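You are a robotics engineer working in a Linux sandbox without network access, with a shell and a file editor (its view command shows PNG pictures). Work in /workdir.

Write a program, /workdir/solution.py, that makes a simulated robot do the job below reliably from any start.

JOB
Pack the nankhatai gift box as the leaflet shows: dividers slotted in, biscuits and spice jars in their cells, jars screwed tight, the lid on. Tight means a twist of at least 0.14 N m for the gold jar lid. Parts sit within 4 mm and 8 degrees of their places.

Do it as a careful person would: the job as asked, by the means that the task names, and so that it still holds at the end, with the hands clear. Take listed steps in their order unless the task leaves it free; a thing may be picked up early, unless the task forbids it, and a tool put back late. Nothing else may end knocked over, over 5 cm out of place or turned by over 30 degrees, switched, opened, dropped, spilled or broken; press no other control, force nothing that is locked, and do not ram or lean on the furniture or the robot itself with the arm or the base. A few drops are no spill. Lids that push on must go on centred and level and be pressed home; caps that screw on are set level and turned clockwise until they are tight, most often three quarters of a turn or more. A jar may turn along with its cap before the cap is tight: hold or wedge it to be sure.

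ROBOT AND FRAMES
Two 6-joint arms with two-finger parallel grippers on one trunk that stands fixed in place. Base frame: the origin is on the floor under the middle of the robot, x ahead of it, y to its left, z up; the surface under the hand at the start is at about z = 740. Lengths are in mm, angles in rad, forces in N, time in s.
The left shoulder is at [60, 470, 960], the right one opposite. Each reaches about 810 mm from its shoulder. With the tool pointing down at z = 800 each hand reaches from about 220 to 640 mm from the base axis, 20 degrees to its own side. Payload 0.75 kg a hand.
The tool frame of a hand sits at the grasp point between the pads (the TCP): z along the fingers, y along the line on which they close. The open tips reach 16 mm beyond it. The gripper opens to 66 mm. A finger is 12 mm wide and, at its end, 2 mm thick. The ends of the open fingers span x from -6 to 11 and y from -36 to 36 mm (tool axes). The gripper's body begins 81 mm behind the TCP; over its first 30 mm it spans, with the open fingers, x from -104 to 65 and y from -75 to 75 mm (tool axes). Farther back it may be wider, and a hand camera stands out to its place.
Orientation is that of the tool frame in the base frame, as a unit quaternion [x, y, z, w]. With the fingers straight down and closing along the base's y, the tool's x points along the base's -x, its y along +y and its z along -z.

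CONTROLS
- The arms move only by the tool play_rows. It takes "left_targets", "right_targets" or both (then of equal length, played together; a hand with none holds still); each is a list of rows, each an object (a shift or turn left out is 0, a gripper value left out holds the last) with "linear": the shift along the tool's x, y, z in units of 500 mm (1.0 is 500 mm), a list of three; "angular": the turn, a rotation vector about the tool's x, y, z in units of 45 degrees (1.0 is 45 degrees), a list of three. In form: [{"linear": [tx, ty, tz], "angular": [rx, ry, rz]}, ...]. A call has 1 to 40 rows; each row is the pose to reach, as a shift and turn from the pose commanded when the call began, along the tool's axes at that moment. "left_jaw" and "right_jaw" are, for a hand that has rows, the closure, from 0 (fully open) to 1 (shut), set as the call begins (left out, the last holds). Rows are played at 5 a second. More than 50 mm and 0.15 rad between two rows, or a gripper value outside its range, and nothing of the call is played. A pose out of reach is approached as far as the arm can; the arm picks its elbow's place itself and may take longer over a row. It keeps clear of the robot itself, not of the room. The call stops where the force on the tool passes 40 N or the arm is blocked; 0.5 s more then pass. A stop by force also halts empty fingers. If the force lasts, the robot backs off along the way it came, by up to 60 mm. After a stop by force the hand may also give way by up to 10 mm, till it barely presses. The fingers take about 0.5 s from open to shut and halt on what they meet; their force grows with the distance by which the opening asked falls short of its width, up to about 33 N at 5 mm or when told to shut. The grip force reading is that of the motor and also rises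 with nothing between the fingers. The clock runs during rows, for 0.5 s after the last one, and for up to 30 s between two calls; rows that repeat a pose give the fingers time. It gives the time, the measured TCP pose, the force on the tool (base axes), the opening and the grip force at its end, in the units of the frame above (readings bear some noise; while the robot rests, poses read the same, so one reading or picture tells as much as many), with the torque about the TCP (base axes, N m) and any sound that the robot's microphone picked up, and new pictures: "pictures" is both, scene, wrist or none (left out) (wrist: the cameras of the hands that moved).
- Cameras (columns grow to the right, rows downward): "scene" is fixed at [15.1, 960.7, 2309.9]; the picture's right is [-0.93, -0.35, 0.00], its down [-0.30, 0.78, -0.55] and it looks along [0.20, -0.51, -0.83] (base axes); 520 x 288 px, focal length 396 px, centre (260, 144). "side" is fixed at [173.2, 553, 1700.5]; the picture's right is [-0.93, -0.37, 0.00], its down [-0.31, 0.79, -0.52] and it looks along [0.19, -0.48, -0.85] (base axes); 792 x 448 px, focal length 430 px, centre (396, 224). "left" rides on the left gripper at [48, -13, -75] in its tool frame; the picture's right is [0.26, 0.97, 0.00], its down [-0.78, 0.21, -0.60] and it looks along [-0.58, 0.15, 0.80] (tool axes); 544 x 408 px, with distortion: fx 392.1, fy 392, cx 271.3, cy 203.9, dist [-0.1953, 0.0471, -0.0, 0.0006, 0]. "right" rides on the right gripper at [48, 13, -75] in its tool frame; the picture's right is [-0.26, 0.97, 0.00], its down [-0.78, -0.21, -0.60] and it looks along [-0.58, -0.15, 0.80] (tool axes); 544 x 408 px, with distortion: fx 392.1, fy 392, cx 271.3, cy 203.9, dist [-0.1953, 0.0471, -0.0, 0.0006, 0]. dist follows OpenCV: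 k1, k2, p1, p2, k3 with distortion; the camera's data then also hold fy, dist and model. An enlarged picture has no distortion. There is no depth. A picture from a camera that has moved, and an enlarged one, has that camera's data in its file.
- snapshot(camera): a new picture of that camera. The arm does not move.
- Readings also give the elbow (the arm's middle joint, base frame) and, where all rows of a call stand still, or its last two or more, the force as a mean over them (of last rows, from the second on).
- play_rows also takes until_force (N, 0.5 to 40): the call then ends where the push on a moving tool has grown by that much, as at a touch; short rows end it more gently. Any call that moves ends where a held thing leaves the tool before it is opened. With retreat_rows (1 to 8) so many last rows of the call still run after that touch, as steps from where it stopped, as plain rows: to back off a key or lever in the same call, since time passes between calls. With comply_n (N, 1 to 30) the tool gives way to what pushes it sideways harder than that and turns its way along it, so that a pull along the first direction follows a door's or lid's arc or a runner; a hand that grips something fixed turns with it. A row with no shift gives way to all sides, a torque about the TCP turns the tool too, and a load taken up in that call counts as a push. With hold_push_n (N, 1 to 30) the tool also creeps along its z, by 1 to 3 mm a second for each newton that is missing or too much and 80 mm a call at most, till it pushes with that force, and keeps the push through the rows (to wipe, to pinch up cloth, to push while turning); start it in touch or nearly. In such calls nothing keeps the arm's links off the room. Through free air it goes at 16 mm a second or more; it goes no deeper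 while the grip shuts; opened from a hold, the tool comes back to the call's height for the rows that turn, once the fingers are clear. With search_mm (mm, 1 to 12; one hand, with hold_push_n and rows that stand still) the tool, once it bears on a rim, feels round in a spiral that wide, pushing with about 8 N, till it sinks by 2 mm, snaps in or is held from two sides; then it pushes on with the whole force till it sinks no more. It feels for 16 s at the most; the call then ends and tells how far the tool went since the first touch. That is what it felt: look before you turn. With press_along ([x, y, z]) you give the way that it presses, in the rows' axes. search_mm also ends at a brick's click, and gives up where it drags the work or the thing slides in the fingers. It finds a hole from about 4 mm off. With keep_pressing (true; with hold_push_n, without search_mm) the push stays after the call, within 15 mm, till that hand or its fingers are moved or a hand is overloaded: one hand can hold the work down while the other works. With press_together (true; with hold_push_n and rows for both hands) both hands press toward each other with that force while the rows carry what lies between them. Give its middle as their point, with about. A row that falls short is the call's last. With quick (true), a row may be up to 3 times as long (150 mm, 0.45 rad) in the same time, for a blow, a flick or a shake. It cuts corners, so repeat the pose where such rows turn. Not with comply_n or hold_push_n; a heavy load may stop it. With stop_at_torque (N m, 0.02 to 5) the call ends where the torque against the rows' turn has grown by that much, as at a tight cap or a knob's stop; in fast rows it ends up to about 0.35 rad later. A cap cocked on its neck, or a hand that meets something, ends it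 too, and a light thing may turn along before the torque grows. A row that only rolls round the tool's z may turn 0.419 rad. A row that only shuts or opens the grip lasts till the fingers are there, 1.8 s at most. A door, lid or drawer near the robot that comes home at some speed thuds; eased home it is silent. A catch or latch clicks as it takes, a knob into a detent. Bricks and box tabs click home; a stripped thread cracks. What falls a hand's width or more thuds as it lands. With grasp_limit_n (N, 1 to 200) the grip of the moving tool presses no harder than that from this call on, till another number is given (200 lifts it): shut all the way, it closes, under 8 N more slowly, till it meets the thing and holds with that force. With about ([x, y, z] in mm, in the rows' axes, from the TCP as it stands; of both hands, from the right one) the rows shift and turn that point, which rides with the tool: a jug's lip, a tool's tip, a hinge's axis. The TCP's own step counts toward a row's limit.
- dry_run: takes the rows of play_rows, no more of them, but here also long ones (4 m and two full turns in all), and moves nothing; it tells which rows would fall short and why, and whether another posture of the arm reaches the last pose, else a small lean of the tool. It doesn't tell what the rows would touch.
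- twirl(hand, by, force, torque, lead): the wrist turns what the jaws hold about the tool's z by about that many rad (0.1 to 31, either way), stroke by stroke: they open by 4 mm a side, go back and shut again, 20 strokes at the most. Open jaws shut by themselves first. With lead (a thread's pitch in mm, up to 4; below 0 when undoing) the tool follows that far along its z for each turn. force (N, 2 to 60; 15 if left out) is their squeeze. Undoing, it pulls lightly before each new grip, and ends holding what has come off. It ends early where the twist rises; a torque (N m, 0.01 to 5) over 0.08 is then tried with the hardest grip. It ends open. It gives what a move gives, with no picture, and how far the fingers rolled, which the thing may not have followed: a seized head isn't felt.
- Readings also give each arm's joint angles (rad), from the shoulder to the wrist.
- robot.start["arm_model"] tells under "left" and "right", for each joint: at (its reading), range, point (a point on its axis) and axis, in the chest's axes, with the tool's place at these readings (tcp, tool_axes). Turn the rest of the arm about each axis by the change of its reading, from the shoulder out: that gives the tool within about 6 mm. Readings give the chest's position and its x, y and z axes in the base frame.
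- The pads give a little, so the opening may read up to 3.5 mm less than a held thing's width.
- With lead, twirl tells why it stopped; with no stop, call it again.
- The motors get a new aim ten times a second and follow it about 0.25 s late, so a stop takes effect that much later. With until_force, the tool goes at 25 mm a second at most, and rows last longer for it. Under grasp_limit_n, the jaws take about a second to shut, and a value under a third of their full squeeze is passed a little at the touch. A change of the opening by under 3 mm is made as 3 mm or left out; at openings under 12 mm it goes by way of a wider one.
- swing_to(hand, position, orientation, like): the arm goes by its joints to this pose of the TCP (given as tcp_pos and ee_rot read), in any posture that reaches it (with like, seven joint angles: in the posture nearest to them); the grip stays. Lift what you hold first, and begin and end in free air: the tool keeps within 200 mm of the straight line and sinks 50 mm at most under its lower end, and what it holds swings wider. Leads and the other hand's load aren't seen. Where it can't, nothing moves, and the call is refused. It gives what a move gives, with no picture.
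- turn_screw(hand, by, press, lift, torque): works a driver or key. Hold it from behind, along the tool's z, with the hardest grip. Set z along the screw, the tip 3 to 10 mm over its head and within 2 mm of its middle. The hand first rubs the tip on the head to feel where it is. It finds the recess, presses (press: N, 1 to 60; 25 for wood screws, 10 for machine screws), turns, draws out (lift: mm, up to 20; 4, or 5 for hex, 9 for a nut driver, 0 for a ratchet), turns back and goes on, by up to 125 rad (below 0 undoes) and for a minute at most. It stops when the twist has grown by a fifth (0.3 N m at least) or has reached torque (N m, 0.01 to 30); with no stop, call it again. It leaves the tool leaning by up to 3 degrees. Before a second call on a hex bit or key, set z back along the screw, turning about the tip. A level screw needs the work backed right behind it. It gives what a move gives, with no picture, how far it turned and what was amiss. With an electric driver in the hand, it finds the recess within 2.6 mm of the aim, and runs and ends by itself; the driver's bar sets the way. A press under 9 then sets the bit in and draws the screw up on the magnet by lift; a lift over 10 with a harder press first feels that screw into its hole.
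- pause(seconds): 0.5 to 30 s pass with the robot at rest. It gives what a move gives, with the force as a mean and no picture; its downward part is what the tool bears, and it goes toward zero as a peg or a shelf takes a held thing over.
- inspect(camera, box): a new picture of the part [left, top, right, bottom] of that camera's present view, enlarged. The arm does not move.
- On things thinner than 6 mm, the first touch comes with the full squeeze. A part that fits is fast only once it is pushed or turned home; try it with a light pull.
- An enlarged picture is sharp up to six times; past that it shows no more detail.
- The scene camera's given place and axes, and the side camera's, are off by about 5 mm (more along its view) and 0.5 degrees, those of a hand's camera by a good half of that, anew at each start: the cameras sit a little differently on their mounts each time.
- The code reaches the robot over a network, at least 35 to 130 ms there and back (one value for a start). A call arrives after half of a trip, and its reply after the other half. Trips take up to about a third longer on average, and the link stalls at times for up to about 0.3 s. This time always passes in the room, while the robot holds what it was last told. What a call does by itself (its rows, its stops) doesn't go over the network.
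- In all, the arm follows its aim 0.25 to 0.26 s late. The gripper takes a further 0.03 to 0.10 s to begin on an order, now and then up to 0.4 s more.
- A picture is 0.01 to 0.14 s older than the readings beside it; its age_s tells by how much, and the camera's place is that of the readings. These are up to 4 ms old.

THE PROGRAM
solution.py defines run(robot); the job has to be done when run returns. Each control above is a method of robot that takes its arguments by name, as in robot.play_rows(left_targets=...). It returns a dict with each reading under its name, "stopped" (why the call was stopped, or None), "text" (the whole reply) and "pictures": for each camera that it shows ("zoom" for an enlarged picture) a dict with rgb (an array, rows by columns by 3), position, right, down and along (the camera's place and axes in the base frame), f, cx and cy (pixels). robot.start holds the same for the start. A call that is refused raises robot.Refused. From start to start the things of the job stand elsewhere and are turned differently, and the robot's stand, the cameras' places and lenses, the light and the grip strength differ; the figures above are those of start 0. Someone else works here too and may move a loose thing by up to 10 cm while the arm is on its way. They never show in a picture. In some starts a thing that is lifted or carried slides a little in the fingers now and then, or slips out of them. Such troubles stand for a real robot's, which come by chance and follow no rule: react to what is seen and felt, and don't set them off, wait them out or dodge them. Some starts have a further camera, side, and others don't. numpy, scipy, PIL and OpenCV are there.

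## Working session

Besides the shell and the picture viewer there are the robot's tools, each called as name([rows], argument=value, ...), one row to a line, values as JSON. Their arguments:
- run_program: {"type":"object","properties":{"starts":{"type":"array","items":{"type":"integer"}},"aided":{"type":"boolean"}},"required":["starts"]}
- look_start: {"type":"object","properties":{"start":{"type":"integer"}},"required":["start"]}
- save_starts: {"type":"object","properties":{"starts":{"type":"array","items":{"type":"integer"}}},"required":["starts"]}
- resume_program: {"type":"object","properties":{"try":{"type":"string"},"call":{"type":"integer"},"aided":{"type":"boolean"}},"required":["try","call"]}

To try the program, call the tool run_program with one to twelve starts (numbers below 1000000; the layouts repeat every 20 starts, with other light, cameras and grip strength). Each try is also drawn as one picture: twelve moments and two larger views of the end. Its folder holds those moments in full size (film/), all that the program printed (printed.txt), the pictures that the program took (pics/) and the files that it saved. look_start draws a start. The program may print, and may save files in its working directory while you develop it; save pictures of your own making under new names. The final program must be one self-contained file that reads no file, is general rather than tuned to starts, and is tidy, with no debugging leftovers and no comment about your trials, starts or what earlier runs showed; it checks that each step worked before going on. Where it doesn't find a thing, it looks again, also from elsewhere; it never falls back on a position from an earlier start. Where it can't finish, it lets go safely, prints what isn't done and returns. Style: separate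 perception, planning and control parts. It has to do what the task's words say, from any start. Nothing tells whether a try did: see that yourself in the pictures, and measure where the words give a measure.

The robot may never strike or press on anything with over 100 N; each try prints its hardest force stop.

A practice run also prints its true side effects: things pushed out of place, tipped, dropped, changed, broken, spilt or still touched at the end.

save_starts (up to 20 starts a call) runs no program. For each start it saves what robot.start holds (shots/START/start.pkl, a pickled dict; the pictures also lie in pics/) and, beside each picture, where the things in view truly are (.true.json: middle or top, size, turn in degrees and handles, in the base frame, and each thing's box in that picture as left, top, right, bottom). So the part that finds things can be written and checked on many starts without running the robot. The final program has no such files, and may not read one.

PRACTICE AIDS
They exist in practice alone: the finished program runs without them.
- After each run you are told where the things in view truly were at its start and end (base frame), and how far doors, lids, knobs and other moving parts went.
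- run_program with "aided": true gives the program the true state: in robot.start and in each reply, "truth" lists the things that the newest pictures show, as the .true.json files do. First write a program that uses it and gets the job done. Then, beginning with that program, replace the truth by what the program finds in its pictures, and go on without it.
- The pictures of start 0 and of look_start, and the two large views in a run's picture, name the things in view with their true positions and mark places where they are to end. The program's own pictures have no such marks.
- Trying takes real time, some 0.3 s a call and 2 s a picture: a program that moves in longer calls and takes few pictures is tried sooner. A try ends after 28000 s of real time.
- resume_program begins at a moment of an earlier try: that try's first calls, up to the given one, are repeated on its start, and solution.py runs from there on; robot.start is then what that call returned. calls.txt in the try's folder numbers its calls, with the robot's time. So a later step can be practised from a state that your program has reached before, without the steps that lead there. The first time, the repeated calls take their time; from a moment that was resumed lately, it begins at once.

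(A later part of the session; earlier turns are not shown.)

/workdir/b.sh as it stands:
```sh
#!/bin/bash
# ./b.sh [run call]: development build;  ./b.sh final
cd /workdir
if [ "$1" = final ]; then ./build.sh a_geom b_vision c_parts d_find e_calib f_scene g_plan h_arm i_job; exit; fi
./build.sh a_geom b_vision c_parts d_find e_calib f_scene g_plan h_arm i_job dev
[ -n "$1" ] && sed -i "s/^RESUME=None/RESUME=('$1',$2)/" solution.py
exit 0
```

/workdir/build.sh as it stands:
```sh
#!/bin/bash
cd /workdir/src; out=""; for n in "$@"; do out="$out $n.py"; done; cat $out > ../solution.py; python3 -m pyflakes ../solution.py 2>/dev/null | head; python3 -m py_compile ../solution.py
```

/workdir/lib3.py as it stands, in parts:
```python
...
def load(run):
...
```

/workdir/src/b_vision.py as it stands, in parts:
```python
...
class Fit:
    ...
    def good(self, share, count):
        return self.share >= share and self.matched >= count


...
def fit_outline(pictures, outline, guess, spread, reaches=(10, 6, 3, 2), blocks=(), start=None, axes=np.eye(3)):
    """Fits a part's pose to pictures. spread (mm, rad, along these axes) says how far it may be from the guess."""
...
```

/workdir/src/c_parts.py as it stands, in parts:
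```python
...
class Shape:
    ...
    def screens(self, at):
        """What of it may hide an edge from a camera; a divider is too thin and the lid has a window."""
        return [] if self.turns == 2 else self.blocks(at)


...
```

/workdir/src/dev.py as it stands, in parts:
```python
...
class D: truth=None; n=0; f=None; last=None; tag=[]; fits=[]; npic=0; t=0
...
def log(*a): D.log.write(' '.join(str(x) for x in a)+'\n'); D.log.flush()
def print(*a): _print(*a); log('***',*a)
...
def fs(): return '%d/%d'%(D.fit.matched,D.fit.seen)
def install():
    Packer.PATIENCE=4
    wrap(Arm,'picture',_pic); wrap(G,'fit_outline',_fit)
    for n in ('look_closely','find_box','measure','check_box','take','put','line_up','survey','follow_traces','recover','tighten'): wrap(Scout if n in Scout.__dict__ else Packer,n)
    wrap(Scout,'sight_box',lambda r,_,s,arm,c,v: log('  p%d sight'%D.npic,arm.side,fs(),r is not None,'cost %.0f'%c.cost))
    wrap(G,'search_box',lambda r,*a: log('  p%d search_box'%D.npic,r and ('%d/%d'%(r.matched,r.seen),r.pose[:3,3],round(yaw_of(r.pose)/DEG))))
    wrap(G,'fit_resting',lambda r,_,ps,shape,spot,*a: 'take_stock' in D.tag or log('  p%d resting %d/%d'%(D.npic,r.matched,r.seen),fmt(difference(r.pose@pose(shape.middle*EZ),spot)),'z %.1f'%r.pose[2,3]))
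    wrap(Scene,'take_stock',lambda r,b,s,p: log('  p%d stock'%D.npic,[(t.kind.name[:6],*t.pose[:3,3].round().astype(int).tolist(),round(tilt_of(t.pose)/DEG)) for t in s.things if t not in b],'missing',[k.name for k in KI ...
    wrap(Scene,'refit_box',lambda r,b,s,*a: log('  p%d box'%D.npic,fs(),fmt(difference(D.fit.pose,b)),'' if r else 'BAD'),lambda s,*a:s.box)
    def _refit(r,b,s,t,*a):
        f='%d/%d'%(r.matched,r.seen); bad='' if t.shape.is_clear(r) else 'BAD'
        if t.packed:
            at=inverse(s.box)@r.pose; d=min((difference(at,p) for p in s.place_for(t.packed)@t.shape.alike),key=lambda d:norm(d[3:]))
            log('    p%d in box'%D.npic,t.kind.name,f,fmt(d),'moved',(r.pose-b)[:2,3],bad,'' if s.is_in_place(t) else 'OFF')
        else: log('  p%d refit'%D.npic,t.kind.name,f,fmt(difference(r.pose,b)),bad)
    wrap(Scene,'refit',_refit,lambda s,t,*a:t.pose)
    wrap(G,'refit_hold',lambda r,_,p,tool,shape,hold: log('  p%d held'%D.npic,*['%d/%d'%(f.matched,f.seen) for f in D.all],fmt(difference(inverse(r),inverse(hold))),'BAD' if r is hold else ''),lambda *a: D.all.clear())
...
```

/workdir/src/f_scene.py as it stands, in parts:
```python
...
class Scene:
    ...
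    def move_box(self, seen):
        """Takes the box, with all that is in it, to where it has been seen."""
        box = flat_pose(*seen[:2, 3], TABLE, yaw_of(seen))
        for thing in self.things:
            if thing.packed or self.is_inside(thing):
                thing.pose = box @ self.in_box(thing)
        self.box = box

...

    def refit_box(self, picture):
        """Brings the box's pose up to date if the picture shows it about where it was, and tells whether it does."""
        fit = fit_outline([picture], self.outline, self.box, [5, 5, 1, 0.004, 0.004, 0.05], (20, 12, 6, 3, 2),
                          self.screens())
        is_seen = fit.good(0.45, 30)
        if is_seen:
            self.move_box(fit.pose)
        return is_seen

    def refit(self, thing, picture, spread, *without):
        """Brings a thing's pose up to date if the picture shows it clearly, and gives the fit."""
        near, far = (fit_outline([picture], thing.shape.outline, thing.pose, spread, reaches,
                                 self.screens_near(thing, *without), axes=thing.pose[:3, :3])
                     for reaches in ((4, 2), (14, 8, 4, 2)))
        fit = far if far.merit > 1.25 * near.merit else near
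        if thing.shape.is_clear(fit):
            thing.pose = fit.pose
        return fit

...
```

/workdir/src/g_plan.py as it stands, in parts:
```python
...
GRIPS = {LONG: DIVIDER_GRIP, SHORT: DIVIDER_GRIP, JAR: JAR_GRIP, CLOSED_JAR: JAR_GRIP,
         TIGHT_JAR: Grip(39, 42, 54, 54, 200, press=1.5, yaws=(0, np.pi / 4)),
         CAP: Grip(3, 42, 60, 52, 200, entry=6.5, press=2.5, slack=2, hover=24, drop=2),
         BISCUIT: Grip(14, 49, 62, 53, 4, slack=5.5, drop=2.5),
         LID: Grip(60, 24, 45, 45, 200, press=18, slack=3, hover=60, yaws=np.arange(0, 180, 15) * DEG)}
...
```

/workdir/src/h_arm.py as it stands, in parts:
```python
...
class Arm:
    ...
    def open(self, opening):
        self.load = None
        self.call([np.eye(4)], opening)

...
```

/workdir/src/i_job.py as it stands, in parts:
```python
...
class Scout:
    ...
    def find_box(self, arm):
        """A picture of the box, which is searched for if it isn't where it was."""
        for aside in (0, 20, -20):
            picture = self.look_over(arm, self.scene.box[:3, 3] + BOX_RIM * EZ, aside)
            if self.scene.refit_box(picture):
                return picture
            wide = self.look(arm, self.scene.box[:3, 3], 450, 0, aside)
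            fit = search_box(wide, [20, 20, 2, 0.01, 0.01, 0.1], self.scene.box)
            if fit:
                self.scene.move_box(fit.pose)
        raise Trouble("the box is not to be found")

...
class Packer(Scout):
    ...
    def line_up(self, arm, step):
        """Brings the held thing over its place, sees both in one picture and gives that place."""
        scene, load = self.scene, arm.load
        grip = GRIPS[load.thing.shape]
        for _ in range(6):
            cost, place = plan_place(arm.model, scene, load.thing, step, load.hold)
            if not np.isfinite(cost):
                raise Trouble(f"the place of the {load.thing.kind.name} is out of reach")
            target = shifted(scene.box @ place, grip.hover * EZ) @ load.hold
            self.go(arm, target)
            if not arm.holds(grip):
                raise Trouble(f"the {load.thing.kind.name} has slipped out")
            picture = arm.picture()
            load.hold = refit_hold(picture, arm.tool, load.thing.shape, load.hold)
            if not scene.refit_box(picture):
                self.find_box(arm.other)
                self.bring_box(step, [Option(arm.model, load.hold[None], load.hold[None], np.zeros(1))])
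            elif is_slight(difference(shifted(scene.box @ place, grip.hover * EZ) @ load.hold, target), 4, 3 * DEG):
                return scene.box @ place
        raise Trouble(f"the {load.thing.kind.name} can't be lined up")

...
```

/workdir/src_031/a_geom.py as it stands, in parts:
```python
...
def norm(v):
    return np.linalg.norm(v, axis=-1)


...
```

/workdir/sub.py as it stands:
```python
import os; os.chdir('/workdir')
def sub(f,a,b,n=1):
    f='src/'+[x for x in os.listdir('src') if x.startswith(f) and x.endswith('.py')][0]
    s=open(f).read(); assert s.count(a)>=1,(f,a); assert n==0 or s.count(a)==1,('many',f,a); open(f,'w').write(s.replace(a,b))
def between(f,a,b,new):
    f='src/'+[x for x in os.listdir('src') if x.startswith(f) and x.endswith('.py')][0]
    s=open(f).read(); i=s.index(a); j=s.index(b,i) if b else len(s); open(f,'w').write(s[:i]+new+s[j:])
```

View /workdir/v/o.png

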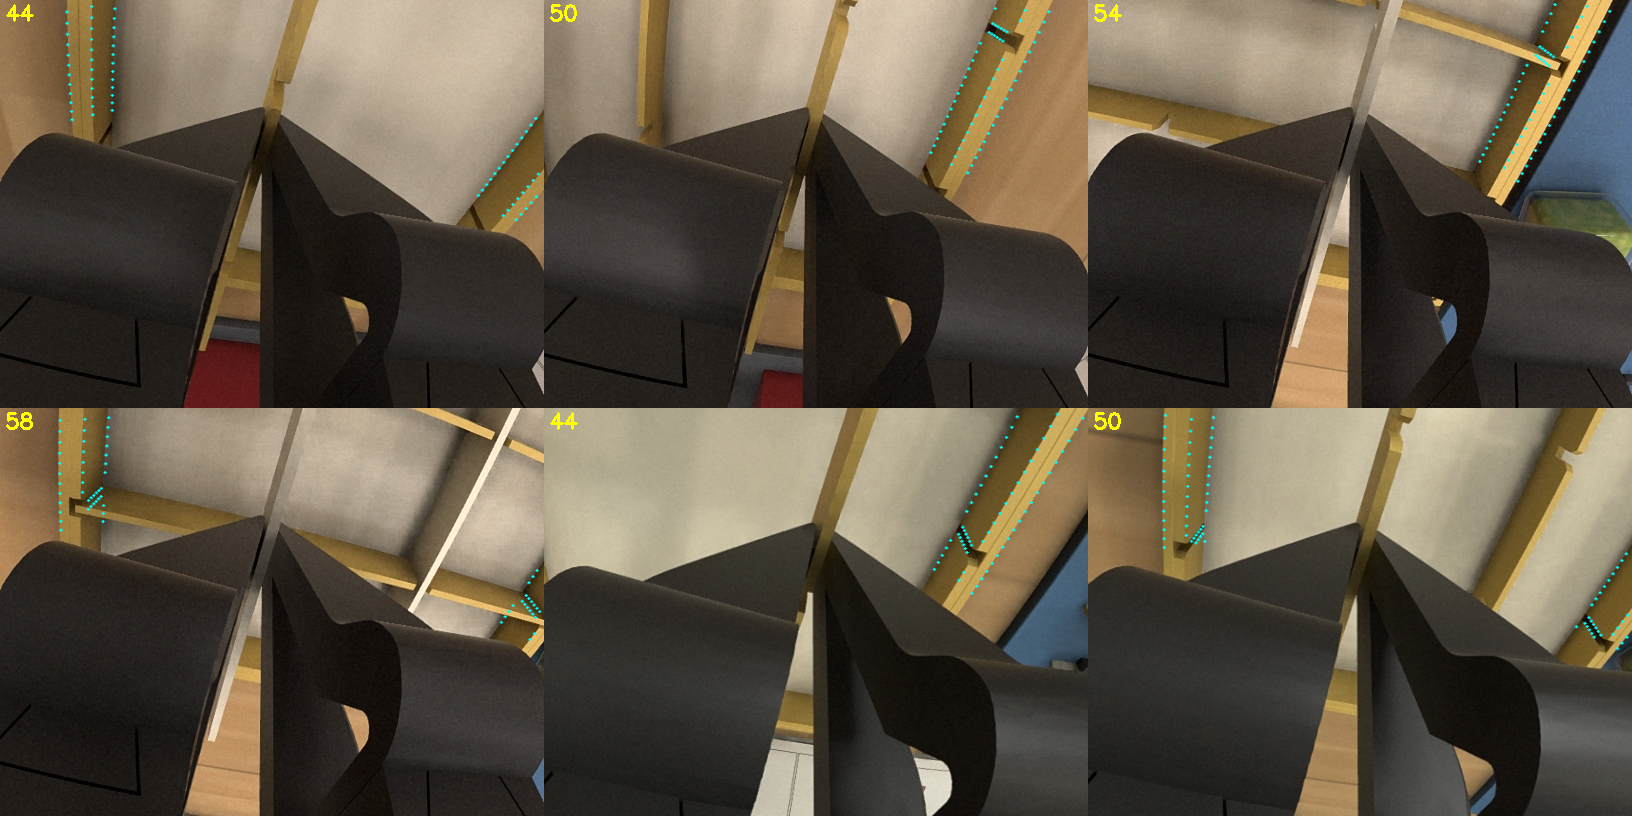

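```bash
cd /workdir; cat > e.py <<'EOF'
from sub import *
between('f_','    def refit_box(','    def refit(self','''    def refit_box(self, picture, leeway=3.5, weakest=0.33):
        """Brings the box's pose up to date if the picture shows it within this leeway, and tells whether it does.

        One stretch of its walls looks much like another, so edges of both directions have to match.
        """
        fit = fit_outline([picture], self.outline, self.box, [5, 5, 1, 0.004, 0.004, 0.05], (20, 12, 6, 3, 2),
                          self.screens())
        is_seen = fit.good(0.45, 30) and fit.weakest >= weakest and norm((fit.pose - self.box)[:2, 3]) < leeway
        if is_seen:
            self.move_box(fit.pose)
        return is_seen

''')
sub('i_','''            if self.scene.refit_box(picture):
                return picture
''','''            if self.scene.refit_box(picture, leeway=40):
                return picture
''')
sub('i_','''        grip = GRIPS[load.thing.shape]
        for _ in range(6):
''','''        grip, trust = GRIPS[load.thing.shape], {}
        for _ in range(6):
''')
sub('i_','''            if not scene.refit_box(picture):
                self.find_box(arm.other)
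''','''            if not scene.refit_box(picture, **trust):
                self.find_box(arm.other)
                trust = {"leeway": 8, "weakest": -1}
''')
sub('dev',"""lambda r,b,s,*a: log('  p%d box'%D.npic,fs(),""","""lambda r,b,s,*a,**k: log('  p%d box'%D.npic,fs(),'w%.2f'%D.fit.weakest,""")
sub('dev',"'' if r else 'BAD'),lambda s,*a:s.box)","'' if r else 'BAD'),lambda s,*a,**k:s.box)")
EOF
python3 e.py; ./b.sh; sed -i 's/^    rej=.*//; s/,.\\n    rej.,\*rej//' t46.py; tail -3 t46.py; python3 t46.py '031_*' '030_*'
```

```text
        out.append('%s %.2f %.0f'%(t.kind.name[:4],f.share,e))

    print(r,'%.0fs'%(time.time()-t0),[k.name for k in KINDS if sc.missing(k)],'|'.join(sorted(out)))Traceback (most recent call last):
  File "/workdir/t46.py", line 11, in <module>
    sc=ps[-1].scene; sc.things=[]; sc.edges,sc.fixtures=find_surroundings(ps,sc.box); LOG.clear(); sc.take_stock(ps)
                                                                                                   ~~~~~~~~~~~~~^^^^
  File "<string>", line 1111, in take_stock
AttributeError: 'Scene' object has no attribute 'misses'
```

```bash
cd /workdir; sed -i 's/sc.things=\[\];/sc.things=[]; sc.misses=[];/; s/out.append(.%s %.2f %.0f.%(t.kind.name\[:4\],f.share,e))/out.append("%s %.2f %.0f%s"%(t.kind.name[:4],f.share,e," t%.0f"%(tilt_of(t.pose)\/DEG) if tilt_of(t.pose)>DEG else ""))/' t46.py; python3 t46.py '031_*' '030_*'; python3 -c "
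import pickle
T=pickle.load(open('truth_all.pkl','rb'))
for s in (0,2,3,5,6,9): print(s,[(x['name'],x['tilt']) for x in T[s] if x.get('tilt')])"
```

```text
030_start60 27s [] box  0.88 2|card 0.59 2|card 0.64 2|clov 0.68 2|coco 0.56 2|coco 0.58 2|jar  0.72 2 t7|jar  0.86 87|jar  0.88 214 t7|long 0.93 2|long 0.96 2|pist 0.88 2|rose 0.55 1|rose 0.67 2|saff 0.84 2|shor 0.96 2|shor 0.97 2
030_start62 26s [] box  0.94 3|card 0.59 3|card 0.76 2|clov 0.61 2|coco 0.62 2|coco 0.63 3|jar  0.81 279|jar  0.89 240|jar  0.93 2|long 0.93 2|long 0.94 2|pist 0.88 1|rose 0.65 1 t8|rose 0.73 3|saff 0.80 1 t2|shor 0.96 1|shor 0.98 2
030_start63 26s [] box  0.91 3|card 0.62 2|card 0.80 2|clov 0.72 5|coco 0.66 2|coco 0.66 2|jar  0.83 99|jar  0.86 6 t7|jar  0.87 230 t6|long 0.97 5|long 0.97 5|pist 0.84 5|rose 0.66 3|rose 0.77 1 t16|saff 0.95 5|shor 0.96 6|shor 0.97 5
030_start65 25s [] box  0.93 4|card 0.60 3|card 0.61 4|clov 0.67 1 t7|coco 0.52 4|coco 0.62 4|jar  0.85 245 t14|jar  0.86 162|jar  0.95 4 t4|long 0.91 3|long 0.92 3|pist 0.78 3|rose 0.58 4|rose 0.71 4|saff 0.91 3|shor 0.96 3|shor 0.97 3
030_start66 28s [] box  0.90 3|card 0.61 3|card 0.67 2|clov 0.84 4 t9|coco 0.58 3|coco 0.66 2|jar  0.78 59|jar  0.85 5|jar  0.92 149 t13|long 0.89 4|long 0.92 4|pist 0.74 4|rose 0.56 3|rose 0.67 3|saff 0.85 4|shor 0.85 5|shor 0.87 4
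030_start69 27s [] box  0.91 9|card 0.56 6|card 0.56 7|clov 0.68 16 t7|coco 0.56 6|coco 0.57 8|jar  0.58 143|jar  0.72 12 t8|jar  0.83 98 t5|long 0.65 14|long 0.94 12|pist 0.78 9|rose 0.58 6|rose 0.75 7|saff 0.86 13|shor 0.89 12|shor 0.89 12
031_start80 27s [] box  0.90 2|card 0.54 2|card 0.62 2|clov 0.75 1|coco 0.53 2|coco 0.55 2|jar  0.77 88|jar  0.81 2 t5|jar  0.84 215 t11|long 0.90 2|long 0.95 1|pist 0.89 1|rose 0.52 1|rose 0.67 3 t5|saff 0.87 1|shor 0.93 2|shor 0.97 1
031_start82 27s [] box  0.92 4|card 0.60 4|card 0.74 4|clov 0.71 2|coco 0.60 3|coco 0.64 4|jar  0.69 278|jar  0.85 239|jar  0.89 2|long 0.90 1|long 0.93 2|pist 0.87 1|rose 0.67 2 t9|rose 0.69 5|saff 0.82 2|shor 0.94 2|shor 0.95 1
031_start83 28s [] box  0.86 2|card 0.66 2|card 0.76 1|clov 0.70 5|coco 0.69 1|coco 0.70 1|jar  0.81 99|jar  0.84 6 t8|jar  0.85 229 t6|long 0.95 5|long 0.96 5|pist 0.88 4|rose 0.55 2|rose 0.68 0 t18|saff 0.93 5|shor 0.97 5|shor 0.97 5
031_start85 25s [] box  0.91 5|card 0.49 4|card 0.55 4|clov 0.49 1|coco 0.54 4|coco 0.60 5|jar  0.80 4|jar  0.82 245 t17|jar  0.92 162|long 0.92 4|long 0.94 4|pist 0.85 4|rose 0.56 5|rose 0.65 4|saff 0.89 3|shor 0.96 3|shor 0.96 4
031_start86 27s [] box  0.91 2|card 0.61 2|card 0.68 3|clov 0.78 4 t8|coco 0.57 3|coco 0.62 2|jar  0.76 4|jar  0.77 58|jar  0.94 148 t15|long 0.94 3|long 0.95 4|pist 0.86 4|rose 0.53 3|rose 0.67 3|saff 0.90 4|shor 0.93 4|shor 0.98 4
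0 [('short divider', 180), ('short divider', 180)]
2 [('short divider', 180), ('short divider', 180), ('rose biscuit case', 18)]
3 [('short divider', 180), ('short divider', 180), ('rose biscuit case', 18)]
5 [('short divider', 180), ('short divider', 180)]
6 [('short divider', 180), ('short divider', 180), ('square clove jar', 10)]
9 [('short divider', 180), ('short divider', 180), ('square clove jar', 11)]
```

run_program(starts=[118,104,107,111,115,116,103,110], aided=true)

```text
start 118: the program ran to its end; ended at 1158 s after 666 calls; force stops 0; side effects: none; picture: runs/035_start118/film.png
truly, at the start (base frame, mm): gift box middle [595.0, 75.0, 753.0], turned -90.0 degrees; long divider middle [580.0, 350.0, 758.0], turned -90.0 degrees; long divider middle [620.0, 350.0, 758.0], turned -90.0 degrees; short divider middle [660.0, 350.0, 758.0], turned -90.0 degrees; short divider middle [700.0, 350.0, 758.0], turned -90.0 degrees; square saffron jar middle [617.0, 500.0, 764.0], turned 111.0 degrees; square pistachio jar middle [500.0, 218.0, 767.0], turned -97.0 degrees; square clove jar middle [533.0, 382.0, 770.0], turned -91.0 degrees; cardamom biscuit case middle [507.0, -384.0, 756.0], turned -106.0 degrees; rose biscuit case middle [379.0, -139.0, 763.0], turned -175.0 degrees; cocoa biscuit case middle [420.0, -380.0, 756.0], turned 113.0 degrees; cocoa biscuit case middle [487.0, -123.0, 764.0], turned -90.0 degrees; rose biscuit case middle [638.0, -316.0, 764.0], turned 122.0 degrees; cardamom biscuit case middle [404.0, -284.0, 764.0], turned 4.0 degrees; gift box lid middle [643.0, -149.0, 785.0], turned -91.0 degrees; gold jar lid middle [401.0, 374.0, 754.0], turned 72.0 degrees
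truly, at the end (base frame, mm): gift box middle [432.0, 39.0, 753.0], turned -92.0 degrees; long divider middle [403.0, 40.0, 756.0], turned -92.0 degrees; long divider middle [461.0, 37.0, 756.0], turned -92.0 degrees; short divider middle [433.0, 70.0, 756.0], turned -2.0 degrees; short divider middle [431.0, 7.0, 756.0], turned -2.0 degrees; square saffron jar middle [434.0, 100.0, 768.0], turned -9.0 degrees; square pistachio jar middle [431.0, 39.0, 768.0], turned 172.0 degrees; square clove jar middle [428.0, -27.0, 768.0], turned -98.0 degrees; cardamom biscuit case middle [374.0, 104.0, 762.0], turned -111.0 degrees; rose biscuit case middle [491.0, 34.0, 762.0], turned 167.0 degrees; cocoa biscuit case middle [493.0, 99.0, 762.0], turned 142.0 degrees; cocoa biscuit case middle [371.0, -20.0, 762.0], turned 117.0 degrees; rose biscuit case middle [374.0, 40.0, 762.0], turned 151.0 degrees; cardamom biscuit case middle [489.0, -26.0, 762.0], turned 17.0 degrees; gift box lid middle [431.0, 39.0, 784.0], turned -93.0 degrees; gold jar lid middle [431.0, 39.0, 787.0], turned 36.0 degrees
Trouble: the clove jar is no longer where it was.
The box is packed and closed.

start 104: the program ran to its end; ended at 666 s after 368 calls; force stops 2, the hardest at 40 N; side effects: none; picture: runs/035_start104/film.png
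truly, at the start (base frame, mm): gift box middle [554.0, -53.0, 753.0], turned -89.0 degrees; long divider middle [582.0, 232.0, 758.0], turned -89.0 degrees; long divider middle [622.0, 233.0, 758.0], turned -89.0 degrees; short divider middle [662.0, 234.0, 758.0], turned -89.0 degrees; short divider middle [702.0, 235.0, 758.0], turned -89.0 degrees; square saffron jar middle [458.0, 238.0, 770.0], turned 120.0 degrees; square pistachio jar middle [514.0, 150.0, 770.0], turned -89.0 degrees; square clove jar middle [398.0, 401.0, 762.0], turned -41.0 degrees; cardamom biscuit case middle [487.0, -305.0, 764.0], turned -90.0 degrees; rose biscuit case middle [378.0, -190.0, 762.0], turned 125.0 degrees; cocoa biscuit case middle [426.0, -474.0, 756.0], turned 139.0 degrees; cocoa biscuit case middle [487.0, -223.0, 764.0], turned -90.0 degrees; rose biscuit case middle [487.0, -387.0, 764.0], turned -90.0 degrees; cardamom biscuit case middle [405.0, -327.0, 764.0], turned 114.0 degrees; gift box lid middle [632.0, -305.0, 786.0], turned -90.0 degrees; gold jar lid middle [622.0, 449.0, 746.0], turned -18.0 degrees
truly, at the end (base frame, mm): gift box middle [429.0, -29.0, 753.0], turned -93.0 degrees; long divider middle [458.0, -31.0, 756.0], turned -93.0 degrees; long divider middle [400.0, -29.0, 756.0], turned -93.0 degrees; short divider middle [578.0, 224.0, 758.0], turned 1.0 degrees; short divider middle [679.0, 247.0, 758.0], turned -87.0 degrees; square saffron jar middle [436.0, 242.0, 770.0], turned 122.0 degrees; square pistachio jar middle [493.0, 157.0, 770.0], turned -87.0 degrees; square clove jar middle [398.0, 401.0, 762.0], turned -41.0 degrees; cardamom biscuit case middle [487.0, -305.0, 764.0], turned -90.0 degrees; rose biscuit case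 middle [378.0, -190.0, 762.0], turned 125.0 degrees; cocoa biscuit case middle [426.0, -474.0, 756.0], turned 139.0 degrees; cocoa biscuit case middle [487.0, -223.0, 764.0], turned -90.0 degrees; rose biscuit case middle [487.0, -387.0, 764.0], turned -90.0 degrees; cardamom biscuit case middle [405.0, -327.0, 764.0], turned 114.0 degrees; gift box lid middle [632.0, -305.0, 786.0], turned -90.0 degrees; gold jar lid middle [622.0, 449.0, 746.0], turned -18.0 degrees
Trouble: the left arm stopped: stopped in row 3 (left hand): the force on the tool passed its limit at 40 N (the readings are from after the stop); the commanded pose is now the measured one.
More trouble: the left arm stopped: stopped in row 4 (left hand): the force on the tool passed its limit at 40 N (the readings are from after the stop); the commanded pose is now the measured one.
Trouble: the short divider is no longer where it was.
The short divider has caught on something.
The short divider has caught on something.
The short divider has caught on something.
The short divider has caught on something.
The short divider has caught on something.
Trouble: the short divider won't go in.
The short divider has caught on something.
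The short divider has caught on something.
The short divider has caught on something.
The short divider has caught on something.
The short divider has caught on something.
Trouble: the short divider won't go in.
Not done: short divider in its place; short divider in its place; saffron jar in its place; pistachio jar in its place; clove jar in its place; lid on the saffron jar; lid on the pistachio jar; lid on the clove jar; saffron jar screwed tight; pistachio jar screwed tight; clove jar screwed tight; cocoa biscuit in its place; rose biscuit in its place; cardamom biscuit in its place; cardamom biscuit in its place; rose biscuit in its place; cocoa biscuit in its place; box lid in its place.

start 107: the program ran to its end; ended at 872 s after 495 calls; force stops 0; side effects: none; picture: runs/035_start107/film.png
truly, at the start (base frame, mm): gift box middle [467.0, 108.0, 753.0], turned -97.0 degrees; long divider middle [480.0, 400.0, 758.0], turned -90.0 degrees; long divider middle [520.0, 400.0, 758.0], turned -90.0 degrees; short divider middle [560.0, 400.0, 758.0], turned -90.0 degrees; short divider middle [600.0, 400.0, 758.0], turned -90.0 degrees; square saffron jar middle [332.0, 574.0, 762.0], turned -2.0 degrees; square pistachio jar middle [401.0, 265.0, 767.0], turned 2.0 degrees; square clove jar middle [436.0, 541.0, 766.0], turned 172.0 degrees; cardamom biscuit case middle [315.0, -157.0, 764.0], turned 178.0 degrees; rose biscuit case middle [306.0, -71.0, 764.0], turned -55.0 degrees; cocoa biscuit case middle [322.0, -247.0, 764.0], turned -87.0 degrees; cocoa biscuit case middle [385.0, -80.0, 764.0], turned -87.0 degrees; rose biscuit case middle [392.0, -244.0, 764.0], turned -87.0 degrees; cardamom biscuit case middle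 [488.0, -340.0, 756.0], turned -173.0 degrees; gift box lid middle [533.0, -155.0, 786.0], turned -87.0 degrees; gold jar lid middle [513.0, 551.0, 746.0], turned 103.0 degrees
truly, at the end (base frame, mm): gift box middle [449.0, 122.0, 753.0], turned -110.0 degrees; long divider middle [422.0, 132.0, 756.0], turned -110.0 degrees; long divider middle [477.0, 111.0, 756.0], turned -110.0 degrees; short divider middle [460.0, 151.0, 756.0], turned -20.0 degrees; short divider middle [439.0, 92.0, 756.0], turned -20.0 degrees; square saffron jar middle [471.0, 180.0, 768.0], turned -39.0 degrees; square pistachio jar middle [453.0, 118.0, 768.0], turned -110.0 degrees; square clove jar middle [430.0, 64.0, 768.0], turned -19.0 degrees; cardamom biscuit case middle [315.0, -157.0, 764.0], turned 178.0 degrees; rose biscuit case middle [306.0, -71.0, 764.0], turned -55.0 degrees; cocoa biscuit case middle [322.0, -247.0, 764.0], turned -87.0 degrees; cocoa biscuit case middle [385.0, -80.0, 764.0], turned -87.0 degrees; rose biscuit case middle [392.0, -244.0, 764.0], turned -87.0 degrees; cardamom biscuit case middle [488.0, -340.0, 756.0], turned -173.0 degrees; gift box lid middle [533.0, -155.0, 786.0], turned -87.0 degrees; gold jar lid middle [471.0, 180.0, 787.0], turned 137.0 degrees
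The long divider has caught on something.
Trouble: the left arm stopped: stopped in row 5 (left hand): the held thing left the tool; the commanded pose is now the measured one.
Not done: saffron jar screwed tight; pistachio jar screwed tight; clove jar screwed tight; cocoa biscuit in its place; rose biscuit in its place; cardamom biscuit in its place; cardamom biscuit in its place; rose biscuit in its place; cocoa biscuit in its place; box lid in its place.

start 111: the program ran to its end; ended at 1226 s after 728 calls; force stops 0; side effects: none; picture: runs/035_start111/film.png
truly, at the start (base frame, mm): gift box middle [452.0, 110.0, 753.0], turned -11.0 degrees; long divider middle [480.0, 400.0, 758.0], turned -90.0 degrees; long divider middle [520.0, 400.0, 758.0], turned -90.0 degrees; short divider middle [560.0, 400.0, 758.0], turned -90.0 degrees; short divider middle [600.0, 400.0, 758.0], turned -90.0 degrees; square saffron jar middle [449.0, 578.0, 762.0], turned 173.0 degrees; square pistachio jar middle [391.0, 298.0, 770.0], turned 118.0 degrees; square clove jar middle [410.0, 480.0, 770.0], turned -90.0 degrees; cardamom biscuit case middle [307.0, -234.0, 764.0], turned 168.0 degrees; rose biscuit case middle [291.0, -70.0, 764.0], turned 125.0 degrees; cocoa biscuit case middle [318.0, -311.0, 756.0], turned 131.0 degrees; cocoa biscuit case middle [387.0, -73.0, 764.0], turned -90.0 degrees; rose biscuit case middle [496.0, -339.0, 756.0], turned -41.0 degrees; cardamom biscuit case middle [317.0, -155.0, 764.0], turned -90.0 degrees; gift box lid middle [545.0, -127.0, 786.0], turned 178.0 degrees; gold jar lid middle [330.0, 480.0, 754.0], turned 90.0 degrees
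truly, at the end (base frame, mm): gift box middle [320.0, 86.0, 753.0], turned -177.0 degrees; long divider middle [322.0, 57.0, 756.0], turned -177.0 degrees; long divider middle [318.0, 115.0, 756.0], turned -177.0 degrees; short divider middle [351.0, 88.0, 756.0], turned 93.0 degrees; short divider middle [289.0, 84.0, 756.0], turned -87.0 degrees; square saffron jar middle [382.0, 91.0, 768.0], turned 0.0 degrees; square pistachio jar middle [320.0, 85.0, 768.0], turned -84.0 degrees; square clove jar middle [258.0, 84.0, 768.0], turned -176.0 degrees; cardamom biscuit case middle [262.0, 27.0, 762.0], turned 66.0 degrees; rose biscuit case middle [326.0, 28.0, 762.0], turned -52.0 degrees; cocoa biscuit case middle [256.0, 141.0, 762.0], turned -30.0 degrees; cocoa biscuit case middle [384.0, 33.0, 762.0], turned 153.0 degrees; rose biscuit case middle [316.0, 141.0, 762.0], turned 82.0 degrees; cardamom biscuit case middle [380.0, 150.0, 762.0], turned -86.0 degrees; gift box lid middle [320.0, 86.0, 784.0], turned -177.0 degrees; gold jar lid middle [320.0, 85.0, 787.0], turned -143.0 degrees
The pistachio jar isn't in its place.
The cocoa biscuit isn't in its place.
The cocoa biscuit has caught on something.
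The clove jar isn't in its place.
The cocoa biscuit has caught on something.
The box is packed and closed.

start 115: the program ran to its end; ended at 1097 s after 640 calls; force stops 0; side effects: none; picture: runs/035_start115/film.png
truly, at the start (base frame, mm): gift box middle [597.0, 98.0, 753.0], turned -90.0 degrees; long divider middle [530.0, 350.0, 758.0], turned -90.0 degrees; long divider middle [570.0, 350.0, 758.0], turned -90.0 degrees; short divider middle [610.0, 350.0, 758.0], turned -90.0 degrees; short divider middle [650.0, 350.0, 758.0], turned -90.0 degrees; square saffron jar middle [361.0, 507.0, 762.0], turned 129.0 degrees; square pistachio jar middle [463.0, 294.0, 770.0], turned -11.0 degrees; square clove jar middle [483.0, 369.0, 770.0], turned -75.0 degrees; cardamom biscuit case middle [442.0, -196.0, 764.0], turned -94.0 degrees; rose biscuit case middle [378.0, -109.0, 764.0], turned -94.0 degrees; cocoa biscuit case middle [356.0, -309.0, 764.0], turned -74.0 degrees; cocoa biscuit case middle [448.0, -115.0, 764.0], turned -94.0 degrees; rose biscuit case middle [520.0, -361.0, 756.0], turned 115.0 degrees; cardamom biscuit case middle [372.0, -191.0, 764.0], turned -94.0 degrees; gift box lid middle [586.0, -207.0, 786.0], turned -94.0 degrees; gold jar lid middle [485.0, 473.0, 753.0], turned -167.0 degrees
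truly, at the end (base frame, mm): gift box middle [377.0, 50.0, 753.0], turned 89.0 degrees; long divider middle [349.0, 50.0, 756.0], turned 89.0 degrees; long divider middle [406.0, 50.0, 756.0], turned 89.0 degrees; short divider middle [377.0, 19.0, 756.0], turned 179.0 degrees; short divider middle [378.0, 82.0, 756.0], turned 179.0 degrees; square saffron jar middle [377.0, -12.0, 768.0], turned -96.0 degrees; square pistachio jar middle [378.0, 51.0, 768.0], turned -177.0 degrees; square clove jar middle [378.0, 113.0, 768.0], turned -97.0 degrees; cardamom biscuit case middle [442.0, -196.0, 764.0], turned -94.0 degrees; rose biscuit case middle [435.0, 52.0, 762.0], turned 12.0 degrees; cocoa biscuit case middle [318.0, -14.0, 762.0], turned 30.0 degrees; cocoa biscuit case middle [435.0, 109.0, 762.0], turned -35.0 degrees; rose biscuit case middle [520.0, -361.0, 756.0], turned 115.0 degrees; cardamom biscuit case middle [372.0, -191.0, 764.0], turned -94.0 degrees; gift box lid middle [586.0, -207.0, 786.0], turned -94.0 degrees; gold jar lid middle [377.0, -12.0, 787.0], turned -115.0 degrees
The long divider has caught on something.
The long divider has caught on something.
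The short divider has caught on something.
The short divider has caught on something.
The pistachio jar isn't in its place.
The cocoa biscuit has caught on something.
The cocoa biscuit isn't in its place.
Trouble: the left hand has shut to 42.2 mm instead of 49 mm.
Trouble: the left hand has shut to 42.0 mm instead of 49 mm.
Not done: rose biscuit in its place; cardamom biscuit in its place; cardamom biscuit in its place; cocoa biscuit in its place; box lid in its place.

start 116: the program ran to its end; ended at 930 s after 594 calls; force stops 0; side effects: none; picture: runs/035_start116/film.png
truly, at the start (base frame, mm): gift box middle [533.0, 95.0, 753.0], turned 6.0 degrees; long divider middle [530.0, 350.0, 758.0], turned -90.0 degrees; long divider middle [570.0, 350.0, 758.0], turned -90.0 degrees; short divider middle [610.0, 350.0, 758.0], turned -90.0 degrees; short divider middle [650.0, 350.0, 758.0], turned -90.0 degrees; square saffron jar middle [385.0, 505.0, 762.0], turned 34.0 degrees; square pistachio jar middle [326.0, 418.0, 767.0], turned -91.0 degrees; square clove jar middle [460.0, 430.0, 770.0], turned -90.0 degrees; cardamom biscuit case middle [349.0, -325.0, 764.0], turned -159.0 degrees; rose biscuit case middle [331.0, -130.0, 763.0], turned 95.0 degrees; cocoa biscuit case middle [502.0, -368.0, 756.0], turned 107.0 degrees; cocoa biscuit case middle [437.0, -123.0, 764.0], turned -90.0 degrees; rose biscuit case middle [437.0, -287.0, 764.0], turned -90.0 degrees; cardamom biscuit case middle [367.0, -205.0, 764.0], turned -90.0 degrees; gift box lid middle [582.0, -205.0, 786.0], turned -90.0 degrees; gold jar lid middle [544.0, 499.0, 746.0], turned 60.0 degrees
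truly, at the end (base frame, mm): gift box middle [426.0, 99.0, 753.0], turned -23.0 degrees; long divider middle [438.0, 126.0, 756.0], turned -23.0 degrees; long divider middle [414.0, 72.0, 756.0], turned -23.0 degrees; short divider middle [397.0, 112.0, 756.0], turned -113.0 degrees; short divider middle [455.0, 87.0, 756.0], turned 67.0 degrees; square saffron jar middle [482.0, 79.0, 768.0], turned -117.0 degrees; square pistachio jar middle [428.0, 96.0, 768.0], turned 70.0 degrees; square clove jar middle [372.0, 123.0, 768.0], turned 151.0 degrees; cardamom biscuit case middle [349.0, -325.0, 764.0], turned -159.0 degrees; rose biscuit case middle [331.0, -130.0, 763.0], turned 95.0 degrees; cocoa biscuit case middle [502.0, -368.0, 756.0], turned 107.0 degrees; cocoa biscuit case middle [437.0, -123.0, 764.0], turned -90.0 degrees; rose biscuit case middle [437.0, -287.0, 764.0], turned -90.0 degrees; cardamom biscuit case middle [367.0, -205.0, 764.0], turned -90.0 degrees; gift box lid middle [582.0, -205.0, 786.0], turned -90.0 degrees; gold jar lid middle [482.0, 79.0, 787.0], turned 166.0 degrees
The pistachio jar has caught on something.
Trouble: the pistachio jar has slipped out.
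The pistachio jar isn't in its place.
The saffron jar isn't in its place.
Not done: saffron jar in its place; lid on the saffron jar; saffron jar screwed tight; cocoa biscuit in its place; rose biscuit in its place; cardamom biscuit in its place; cardamom biscuit in its place; rose biscuit in its place; cocoa biscuit in its place; box lid in its place.

start 103: the program ran to its end; ended at 928 s after 545 calls; force stops 0; side effects: none; picture: runs/035_start103/film.png
truly, at the start (base frame, mm): gift box middle [513.0, -26.0, 753.0], turned 83.0 degrees; long divider middle [480.0, 250.0, 758.0], turned -90.0 degrees; long divider middle [520.0, 250.0, 758.0], turned -90.0 degrees; short divider middle [560.0, 250.0, 758.0], turned -90.0 degrees; short divider middle [600.0, 250.0, 758.0], turned -90.0 degrees; square saffron jar middle [419.0, 258.0, 770.0], turned -73.0 degrees; square pistachio jar middle [410.0, 170.0, 770.0], turned -90.0 degrees; square clove jar middle [458.0, 409.0, 762.0], turned -81.0 degrees; cardamom biscuit case middle [306.0, -487.0, 756.0], turned 104.0 degrees; rose biscuit case middle [283.0, -222.0, 762.0], turned -97.0 degrees; cocoa biscuit case middle [326.0, -391.0, 764.0], turned -88.0 degrees; cocoa biscuit case middle [392.0, -225.0, 764.0], turned -88.0 degrees; rose biscuit case middle [391.0, -341.0, 764.0], turned 96.0 degrees; cardamom biscuit case middle [324.0, -309.0, 764.0], turned -88.0 degrees; gift box lid middle [542.0, -359.0, 786.0], turned -86.0 degrees; gold jar lid middle [359.0, 401.0, 746.0], turned 180.0 degrees
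truly, at the end (base frame, mm): gift box middle [339.0, -29.0, 753.0], turned 48.0 degrees; long divider middle [318.0, -9.0, 756.0], turned -132.0 degrees; long divider middle [361.0, -48.0, 756.0], turned -132.0 degrees; short divider middle [361.0, -5.0, 756.0], turned -42.0 degrees; short divider middle [318.0, -52.0, 756.0], turned -42.0 degrees; square saffron jar middle [383.0, 23.0, 768.0], turned -43.0 degrees; square pistachio jar middle [333.0, -33.0, 768.0], turned -42.0 degrees; square clove jar middle [292.0, -75.0, 768.0], turned 50.0 degrees; cardamom biscuit case middle [306.0, -487.0, 756.0], turned 104.0 degrees; rose biscuit case middle [283.0, -222.0, 762.0], turned -97.0 degrees; cocoa biscuit case middle [326.0, -391.0, 764.0], turned -88.0 degrees; cocoa biscuit case middle [392.0, -225.0, 764.0], turned -88.0 degrees; rose biscuit case middle [391.0, -341.0, 764.0], turned 96.0 degrees; cardamom biscuit case middle [324.0, -309.0, 764.0], turned -88.0 degrees; gift box lid middle [542.0, -359.0, 786.0], turned -86.0 degrees; gold jar lid middle [333.0, -33.0, 787.0], turned 144.0 degrees
The short divider has caught on something.
The short divider has caught on something.
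Trouble: the right arm stopped: stopped in row 1 (right hand): the held thing left the tool; the commanded pose is now the measured one.
Trouble: the right arm stopped: stopped in row 5 (right hand): the held thing left the tool; the commanded pose is now the measured one.
Trouble: the right arm stopped: stopped in row 1 (right hand): the held thing left the tool; the commanded pose is now the measured one.
Not done: saffron jar screwed tight; pistachio jar screwed tight; clove jar screwed tight; cocoa biscuit in its place; rose biscuit in its place; cardamom biscuit in its place; cardamom biscuit in its place; rose biscuit in its place; cocoa biscuit in its place; box lid in its place.

start 110: the program ran to its end; ended at 1510 s after 857 calls; force stops 0; side effects: none; picture: runs/035_start110/film.png
truly, at the start (base frame, mm): gift box middle [486.0, -90.0, 753.0], turned -81.0 degrees; long divider middle [480.0, 200.0, 758.0], turned -90.0 degrees; long divider middle [520.0, 200.0, 758.0], turned -90.0 degrees; short divider middle [560.0, 200.0, 758.0], turned -90.0 degrees; short divider middle [600.0, 200.0, 758.0], turned -90.0 degrees; square saffron jar middle [431.0, 272.0, 770.0], turned 34.0 degrees; square pistachio jar middle [421.0, 85.0, 770.0], turned -80.0 degrees; square clove jar middle [450.0, 353.0, 762.0], turned -4.0 degrees; cardamom biscuit case middle [334.0, -339.0, 764.0], turned 1.0 degrees; rose biscuit case middle [317.0, -273.0, 764.0], turned -90.0 degrees; cocoa biscuit case middle [485.0, -511.0, 756.0], turned 77.0 degrees; cocoa biscuit case middle [387.0, -273.0, 764.0], turned -90.0 degrees; rose biscuit case middle [387.0, -437.0, 764.0], turned -90.0 degrees; cardamom biscuit case middle [357.0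, -523.0, 756.0], turned 87.0 degrees; gift box lid middle [532.0, -355.0, 786.0], turned -90.0 degrees; gold jar lid middle [344.0, 298.0, 754.0], turned -97.0 degrees
truly, at the end (base frame, mm): gift box middle [311.0, -44.0, 753.0], turned -15.0 degrees; long divider middle [304.0, -73.0, 756.0], turned 165.0 degrees; long divider middle [319.0, -17.0, 756.0], turned -15.0 degrees; short divider middle [282.0, -36.0, 756.0], turned -105.0 degrees; short divider middle [342.0, -52.0, 756.0], turned -105.0 degrees; square saffron jar middle [253.0, -29.0, 768.0], turned -13.0 degrees; square pistachio jar middle [316.0, -44.0, 776.0], turned 152.0 degrees; square clove jar middle [372.0, -57.0, 768.0], turned -14.0 degrees; cardamom biscuit case middle [239.0, -83.0, 762.0], turned -89.0 degrees; rose biscuit case middle [298.0, -101.0, 762.0], turned -180.0 degrees; cocoa biscuit case middle [358.0, -117.0, 762.0], turned -13.0 degrees; cocoa biscuit case middle [265.0, 29.0, 762.0], turned 120.0 degrees; rose biscuit case middle [327.0, 10.0, 762.0], turned 135.0 degrees; cardamom biscuit case middle [388.0, -5.0, 762.0], turned 28.0 degrees; gift box lid middle [531.0, -352.0, 786.0], turned -90.0 degrees; gold jar lid middle [253.0, -29.0, 787.0], turned -141.0 degrees
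The long divider has caught on something.
The clove jar isn't in its place.
The saffron jar isn't in its place.
The saffron jar isn't in its place.
The pistachio jar isn't in its place.
The pistachio jar has caught on something.
The pistachio jar has caught on something.
The pistachio jar has caught on something.
The pistachio jar has caught on something.
The cocoa biscuit has caught on something.
The cardamom biscuit has caught on something.
The box lid has caught on something.
The box lid has caught on something.
The box lid has caught on something.
The box lid has caught on something.
The box lid has caught on something.
Trouble: the box lid won't go in.
Not done: box lid in its place.
```

```bash
cd /workdir; for s in 107 103; do echo == $s; grep -n "stroke\|STEP 1[012]\|Trouble" runs/035_start$s/dev.txt | cut -c1-420; done
```

```text
== 107
251:STEP 10 saffron jar screwed tight call 322 t 592 real 844
256:     stroke False [-0.5  0.5 -4.8] -2.6:-2(-0.1) -2.3:-1(-0.4) -2.0:-4(-1.2) -1.7:-3(-2.0) -1.4:-7(-3.0) -1.1:-2(-4.4) -0.8:-3(-4.8)
259:     stroke False [-1.1  1.2 -5.1] -2.6:-0(-5.1)
262:     stroke False [ 0.5 -0.4 -4.5] -2.6:1(-1.2) -2.3:2(-1.3) -2.0:-0(-2.4) -1.7:1(-2.6) -1.4:-0(-3.2) -1.1:2(-3.4) -0.8:1(-3.7) -0.5:3(-4.0) -0.2:2(-4.5)
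265:     stroke False [-1.4 -0.3 -5.1] -2.6:-2(-2.6) -2.3:-1(-3.0) -2.0:-1(-3.4) -1.7:1(-4.0) -1.4:9(-4.3) -1.3:16(-5.1)
268:     stroke False [-0.7  0.4 -5.3] -2.6:12(-1.1) -2.5:14(-2.6) -2.4:16(-3.7) -2.4:16(-5.3)
274:STEP 10 saffron jar screwed tight call 380 t 690 real 1019
279:     stroke False [-1.3  1.3 -5.6] -2.6:14(-3.0) -2.5:7(-5.6)
282:     stroke False [-1.9  2.5 -5.4] -2.6:6(-5.4)
285:     stroke False [-1.   3.2 -5.2] -2.6:10(-1.4) -2.5:12(-3.2) -2.4:6(-5.2)
288:     stroke False [-0.9  3.1 -5.4] -2.6:9(-2.7) -2.5:7(-4.1) -2.4:3(-5.4)
291:     stroke False [-0.2  4.1 -5.2] -2.6:4(-1.3) -2.3:23(-2.6) -2.2:17(-5.2)
297:STEP 10 saffron jar screwed tight call 423 t 757 real 1130
302:     stroke False [-0.3 -2.6 -5.5] -2.6:18(-2.1) -2.5:10(-4.1) -2.4:9(-5.5)
305:     stroke False [-0.5 -2.  -5.2] -2.6:6(-4.2) -2.5:11(-5.2)
309:*** Trouble: the left arm stopped: stopped in row 5 (left hand): the held thing left the tool; the commanded pose is now the measured one.
314:STEP 10 saffron jar screwed tight call 450 t 802 real 1195
319:     stroke False [ 0.2  1.7 -5.2] -2.6:-2(-1.3) -2.3:11(-3.5) -2.2:13(-5.2)
322:     stroke False [ 0.5  1.3 -5.3] -2.6:19(-5.3)
325:     stroke False [ 0.3  0.1 -5.3] -2.6:23(-1.3) -2.5:15(-3.8) -2.5:24(-5.3)
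328:     stroke False [-0.2  1.6 -5.3] -2.6:16(-0.7) -2.5:21(-2.2) -2.4:15(-3.7) -2.4:14(-5.3)
331:     stroke False [-0.9  2.2 -4.6] -2.6:27(-1.1) -2.5:18(-4.6)
== 103
268:STEP 12 clove jar screwed tight call 346 t 608 real 883
273:     stroke False [ 1.2 -0.8 -4.7] -2.6:-3(-1.7) -2.3:-1(-1.6) -2.0:-2(-1.7) -1.7:-3(-2.3) -1.4:-5(-2.5) -1.1:0(-2.6) -0.8:-1(-2.8) -0.5:2(-3.0) -0.2:-0(-3.1) 0.1:-5(-3.3) 0.4:-3(-3.5) 0.7:-2(-3.6) 1.0:-2(-3.7) 1.3:1(-3.9) 1.6:-2(-4.0) 1.9:-4(-4.3) 2.2:1(-4.5) 2.5:-4(-4.5) 2.8:-1(-4.7)
276:     stroke False [-2.3  0.3 -4.7] -2.6:5(-3.7) -2.5:-1(-4.0) -2.2:8(-4.3) -2.1:8(-4.7)
279:     stroke False [-1.9  0.2 -4.9] -2.6:14(1.7) -2.5:11(0.2) -2.4:3(-1.7) -2.1:19(-3.5) -2.1:28(-4.9)
282:     stroke False [-2.2  0.5 -5.3] -2.6:19(-4.0) -2.5:25(-5.3)
285:     stroke False [-1.2  1.3 -4.7] -2.6:18(-0.2) -2.5:18(-1.3) -2.4:17(-2.5) -2.4:15(-3.9) -2.3:17(-4.7)
291:STEP 12 clove jar screwed tight call 414 t 721 real 1078
296:     stroke False [-1.   0.7 -5.3] -2.6:11(-2.0) -2.5:8(-3.8) -2.4:14(-5.3)
299:     stroke False [-0.1 -0.8 -5.8] -2.6:9(-5.8)
302:     stroke False [ 2.1 -2.7 -5.8] -2.6:21(-2.1) -2.5:23(-3.5) -2.4:12(-5.8)
306:*** Trouble: the right arm stopped: stopped in row 1 (right hand): the held thing left the tool; the commanded pose is now the measured one.
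311:STEP 12 clove jar screwed tight call 455 t 782 real 1186
316:     stroke True [ 2.9 -1.6 -4.7] -2.6:18(-3.1) -2.5:10(-3.8) -2.4:22(-3.8) -2.4:11(-4.1) -2.3:6(-3.9) -2.2:9(-3.9) -2.1:-4(-2.8) -2.6:17(1.0) -2.5:15(-0.4) -2.4:21(-1.3) -2.4:15(-2.9) -2.3:26(-3.9) -2.2:32(-4.7)
319:     stroke False [-0.  -1.2 -6. ] -2.6:24(-4.0) -2.5:19(-6.0)
323:*** Trouble: the right arm stopped: stopped in row 5 (right hand): the held thing left the tool; the commanded pose is now the measured one.
328:STEP 11 pistachio jar screwed tight call 492 t 836 real 1268
333:     stroke False [ 4.  -0.7 -4.7] -2.6:15(-0.8) -2.5:14(-1.7) -2.4:14(-3.0) -2.4:5(-3.7) -2.3:21(-4.0) -2.2:6(-4.2) -2.1:3(-4.4) -2.6:2(-1.3) -2.3:2(-1.7) -2.0:0(-2.0) -1.7:4(-2.2) -1.4:-0(-2.4) -1.1:-1(-2.9) -0.8:1(-3.2) -0.5:-0(-3.9) -0.2:-0(-4.2) 0.1:2(-4.7)
336:     stroke False [ 2.5 -2.6 -4.5] -2.6:-4(0.3) -2.3:-1(-3.1) -2.0:-7(-4.5)
339:     stroke False [ 4.3 -3.1 -5. ] -2.6:4(-3.5) -2.3:-1(-5.0)
342:     stroke False [ 2.6 -4.2 -5.2] -2.6:1(-3.3) -2.3:-1(-3.6) -2.0:-1(-3.9) -1.7:0(-3.9) -1.4:1(-4.0) -1.1:1(-5.2)
345:*** Trouble: the right arm stopped: stopped in row 1 (right hand): the held thing left the tool; the commanded pose is now the measured one.
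```

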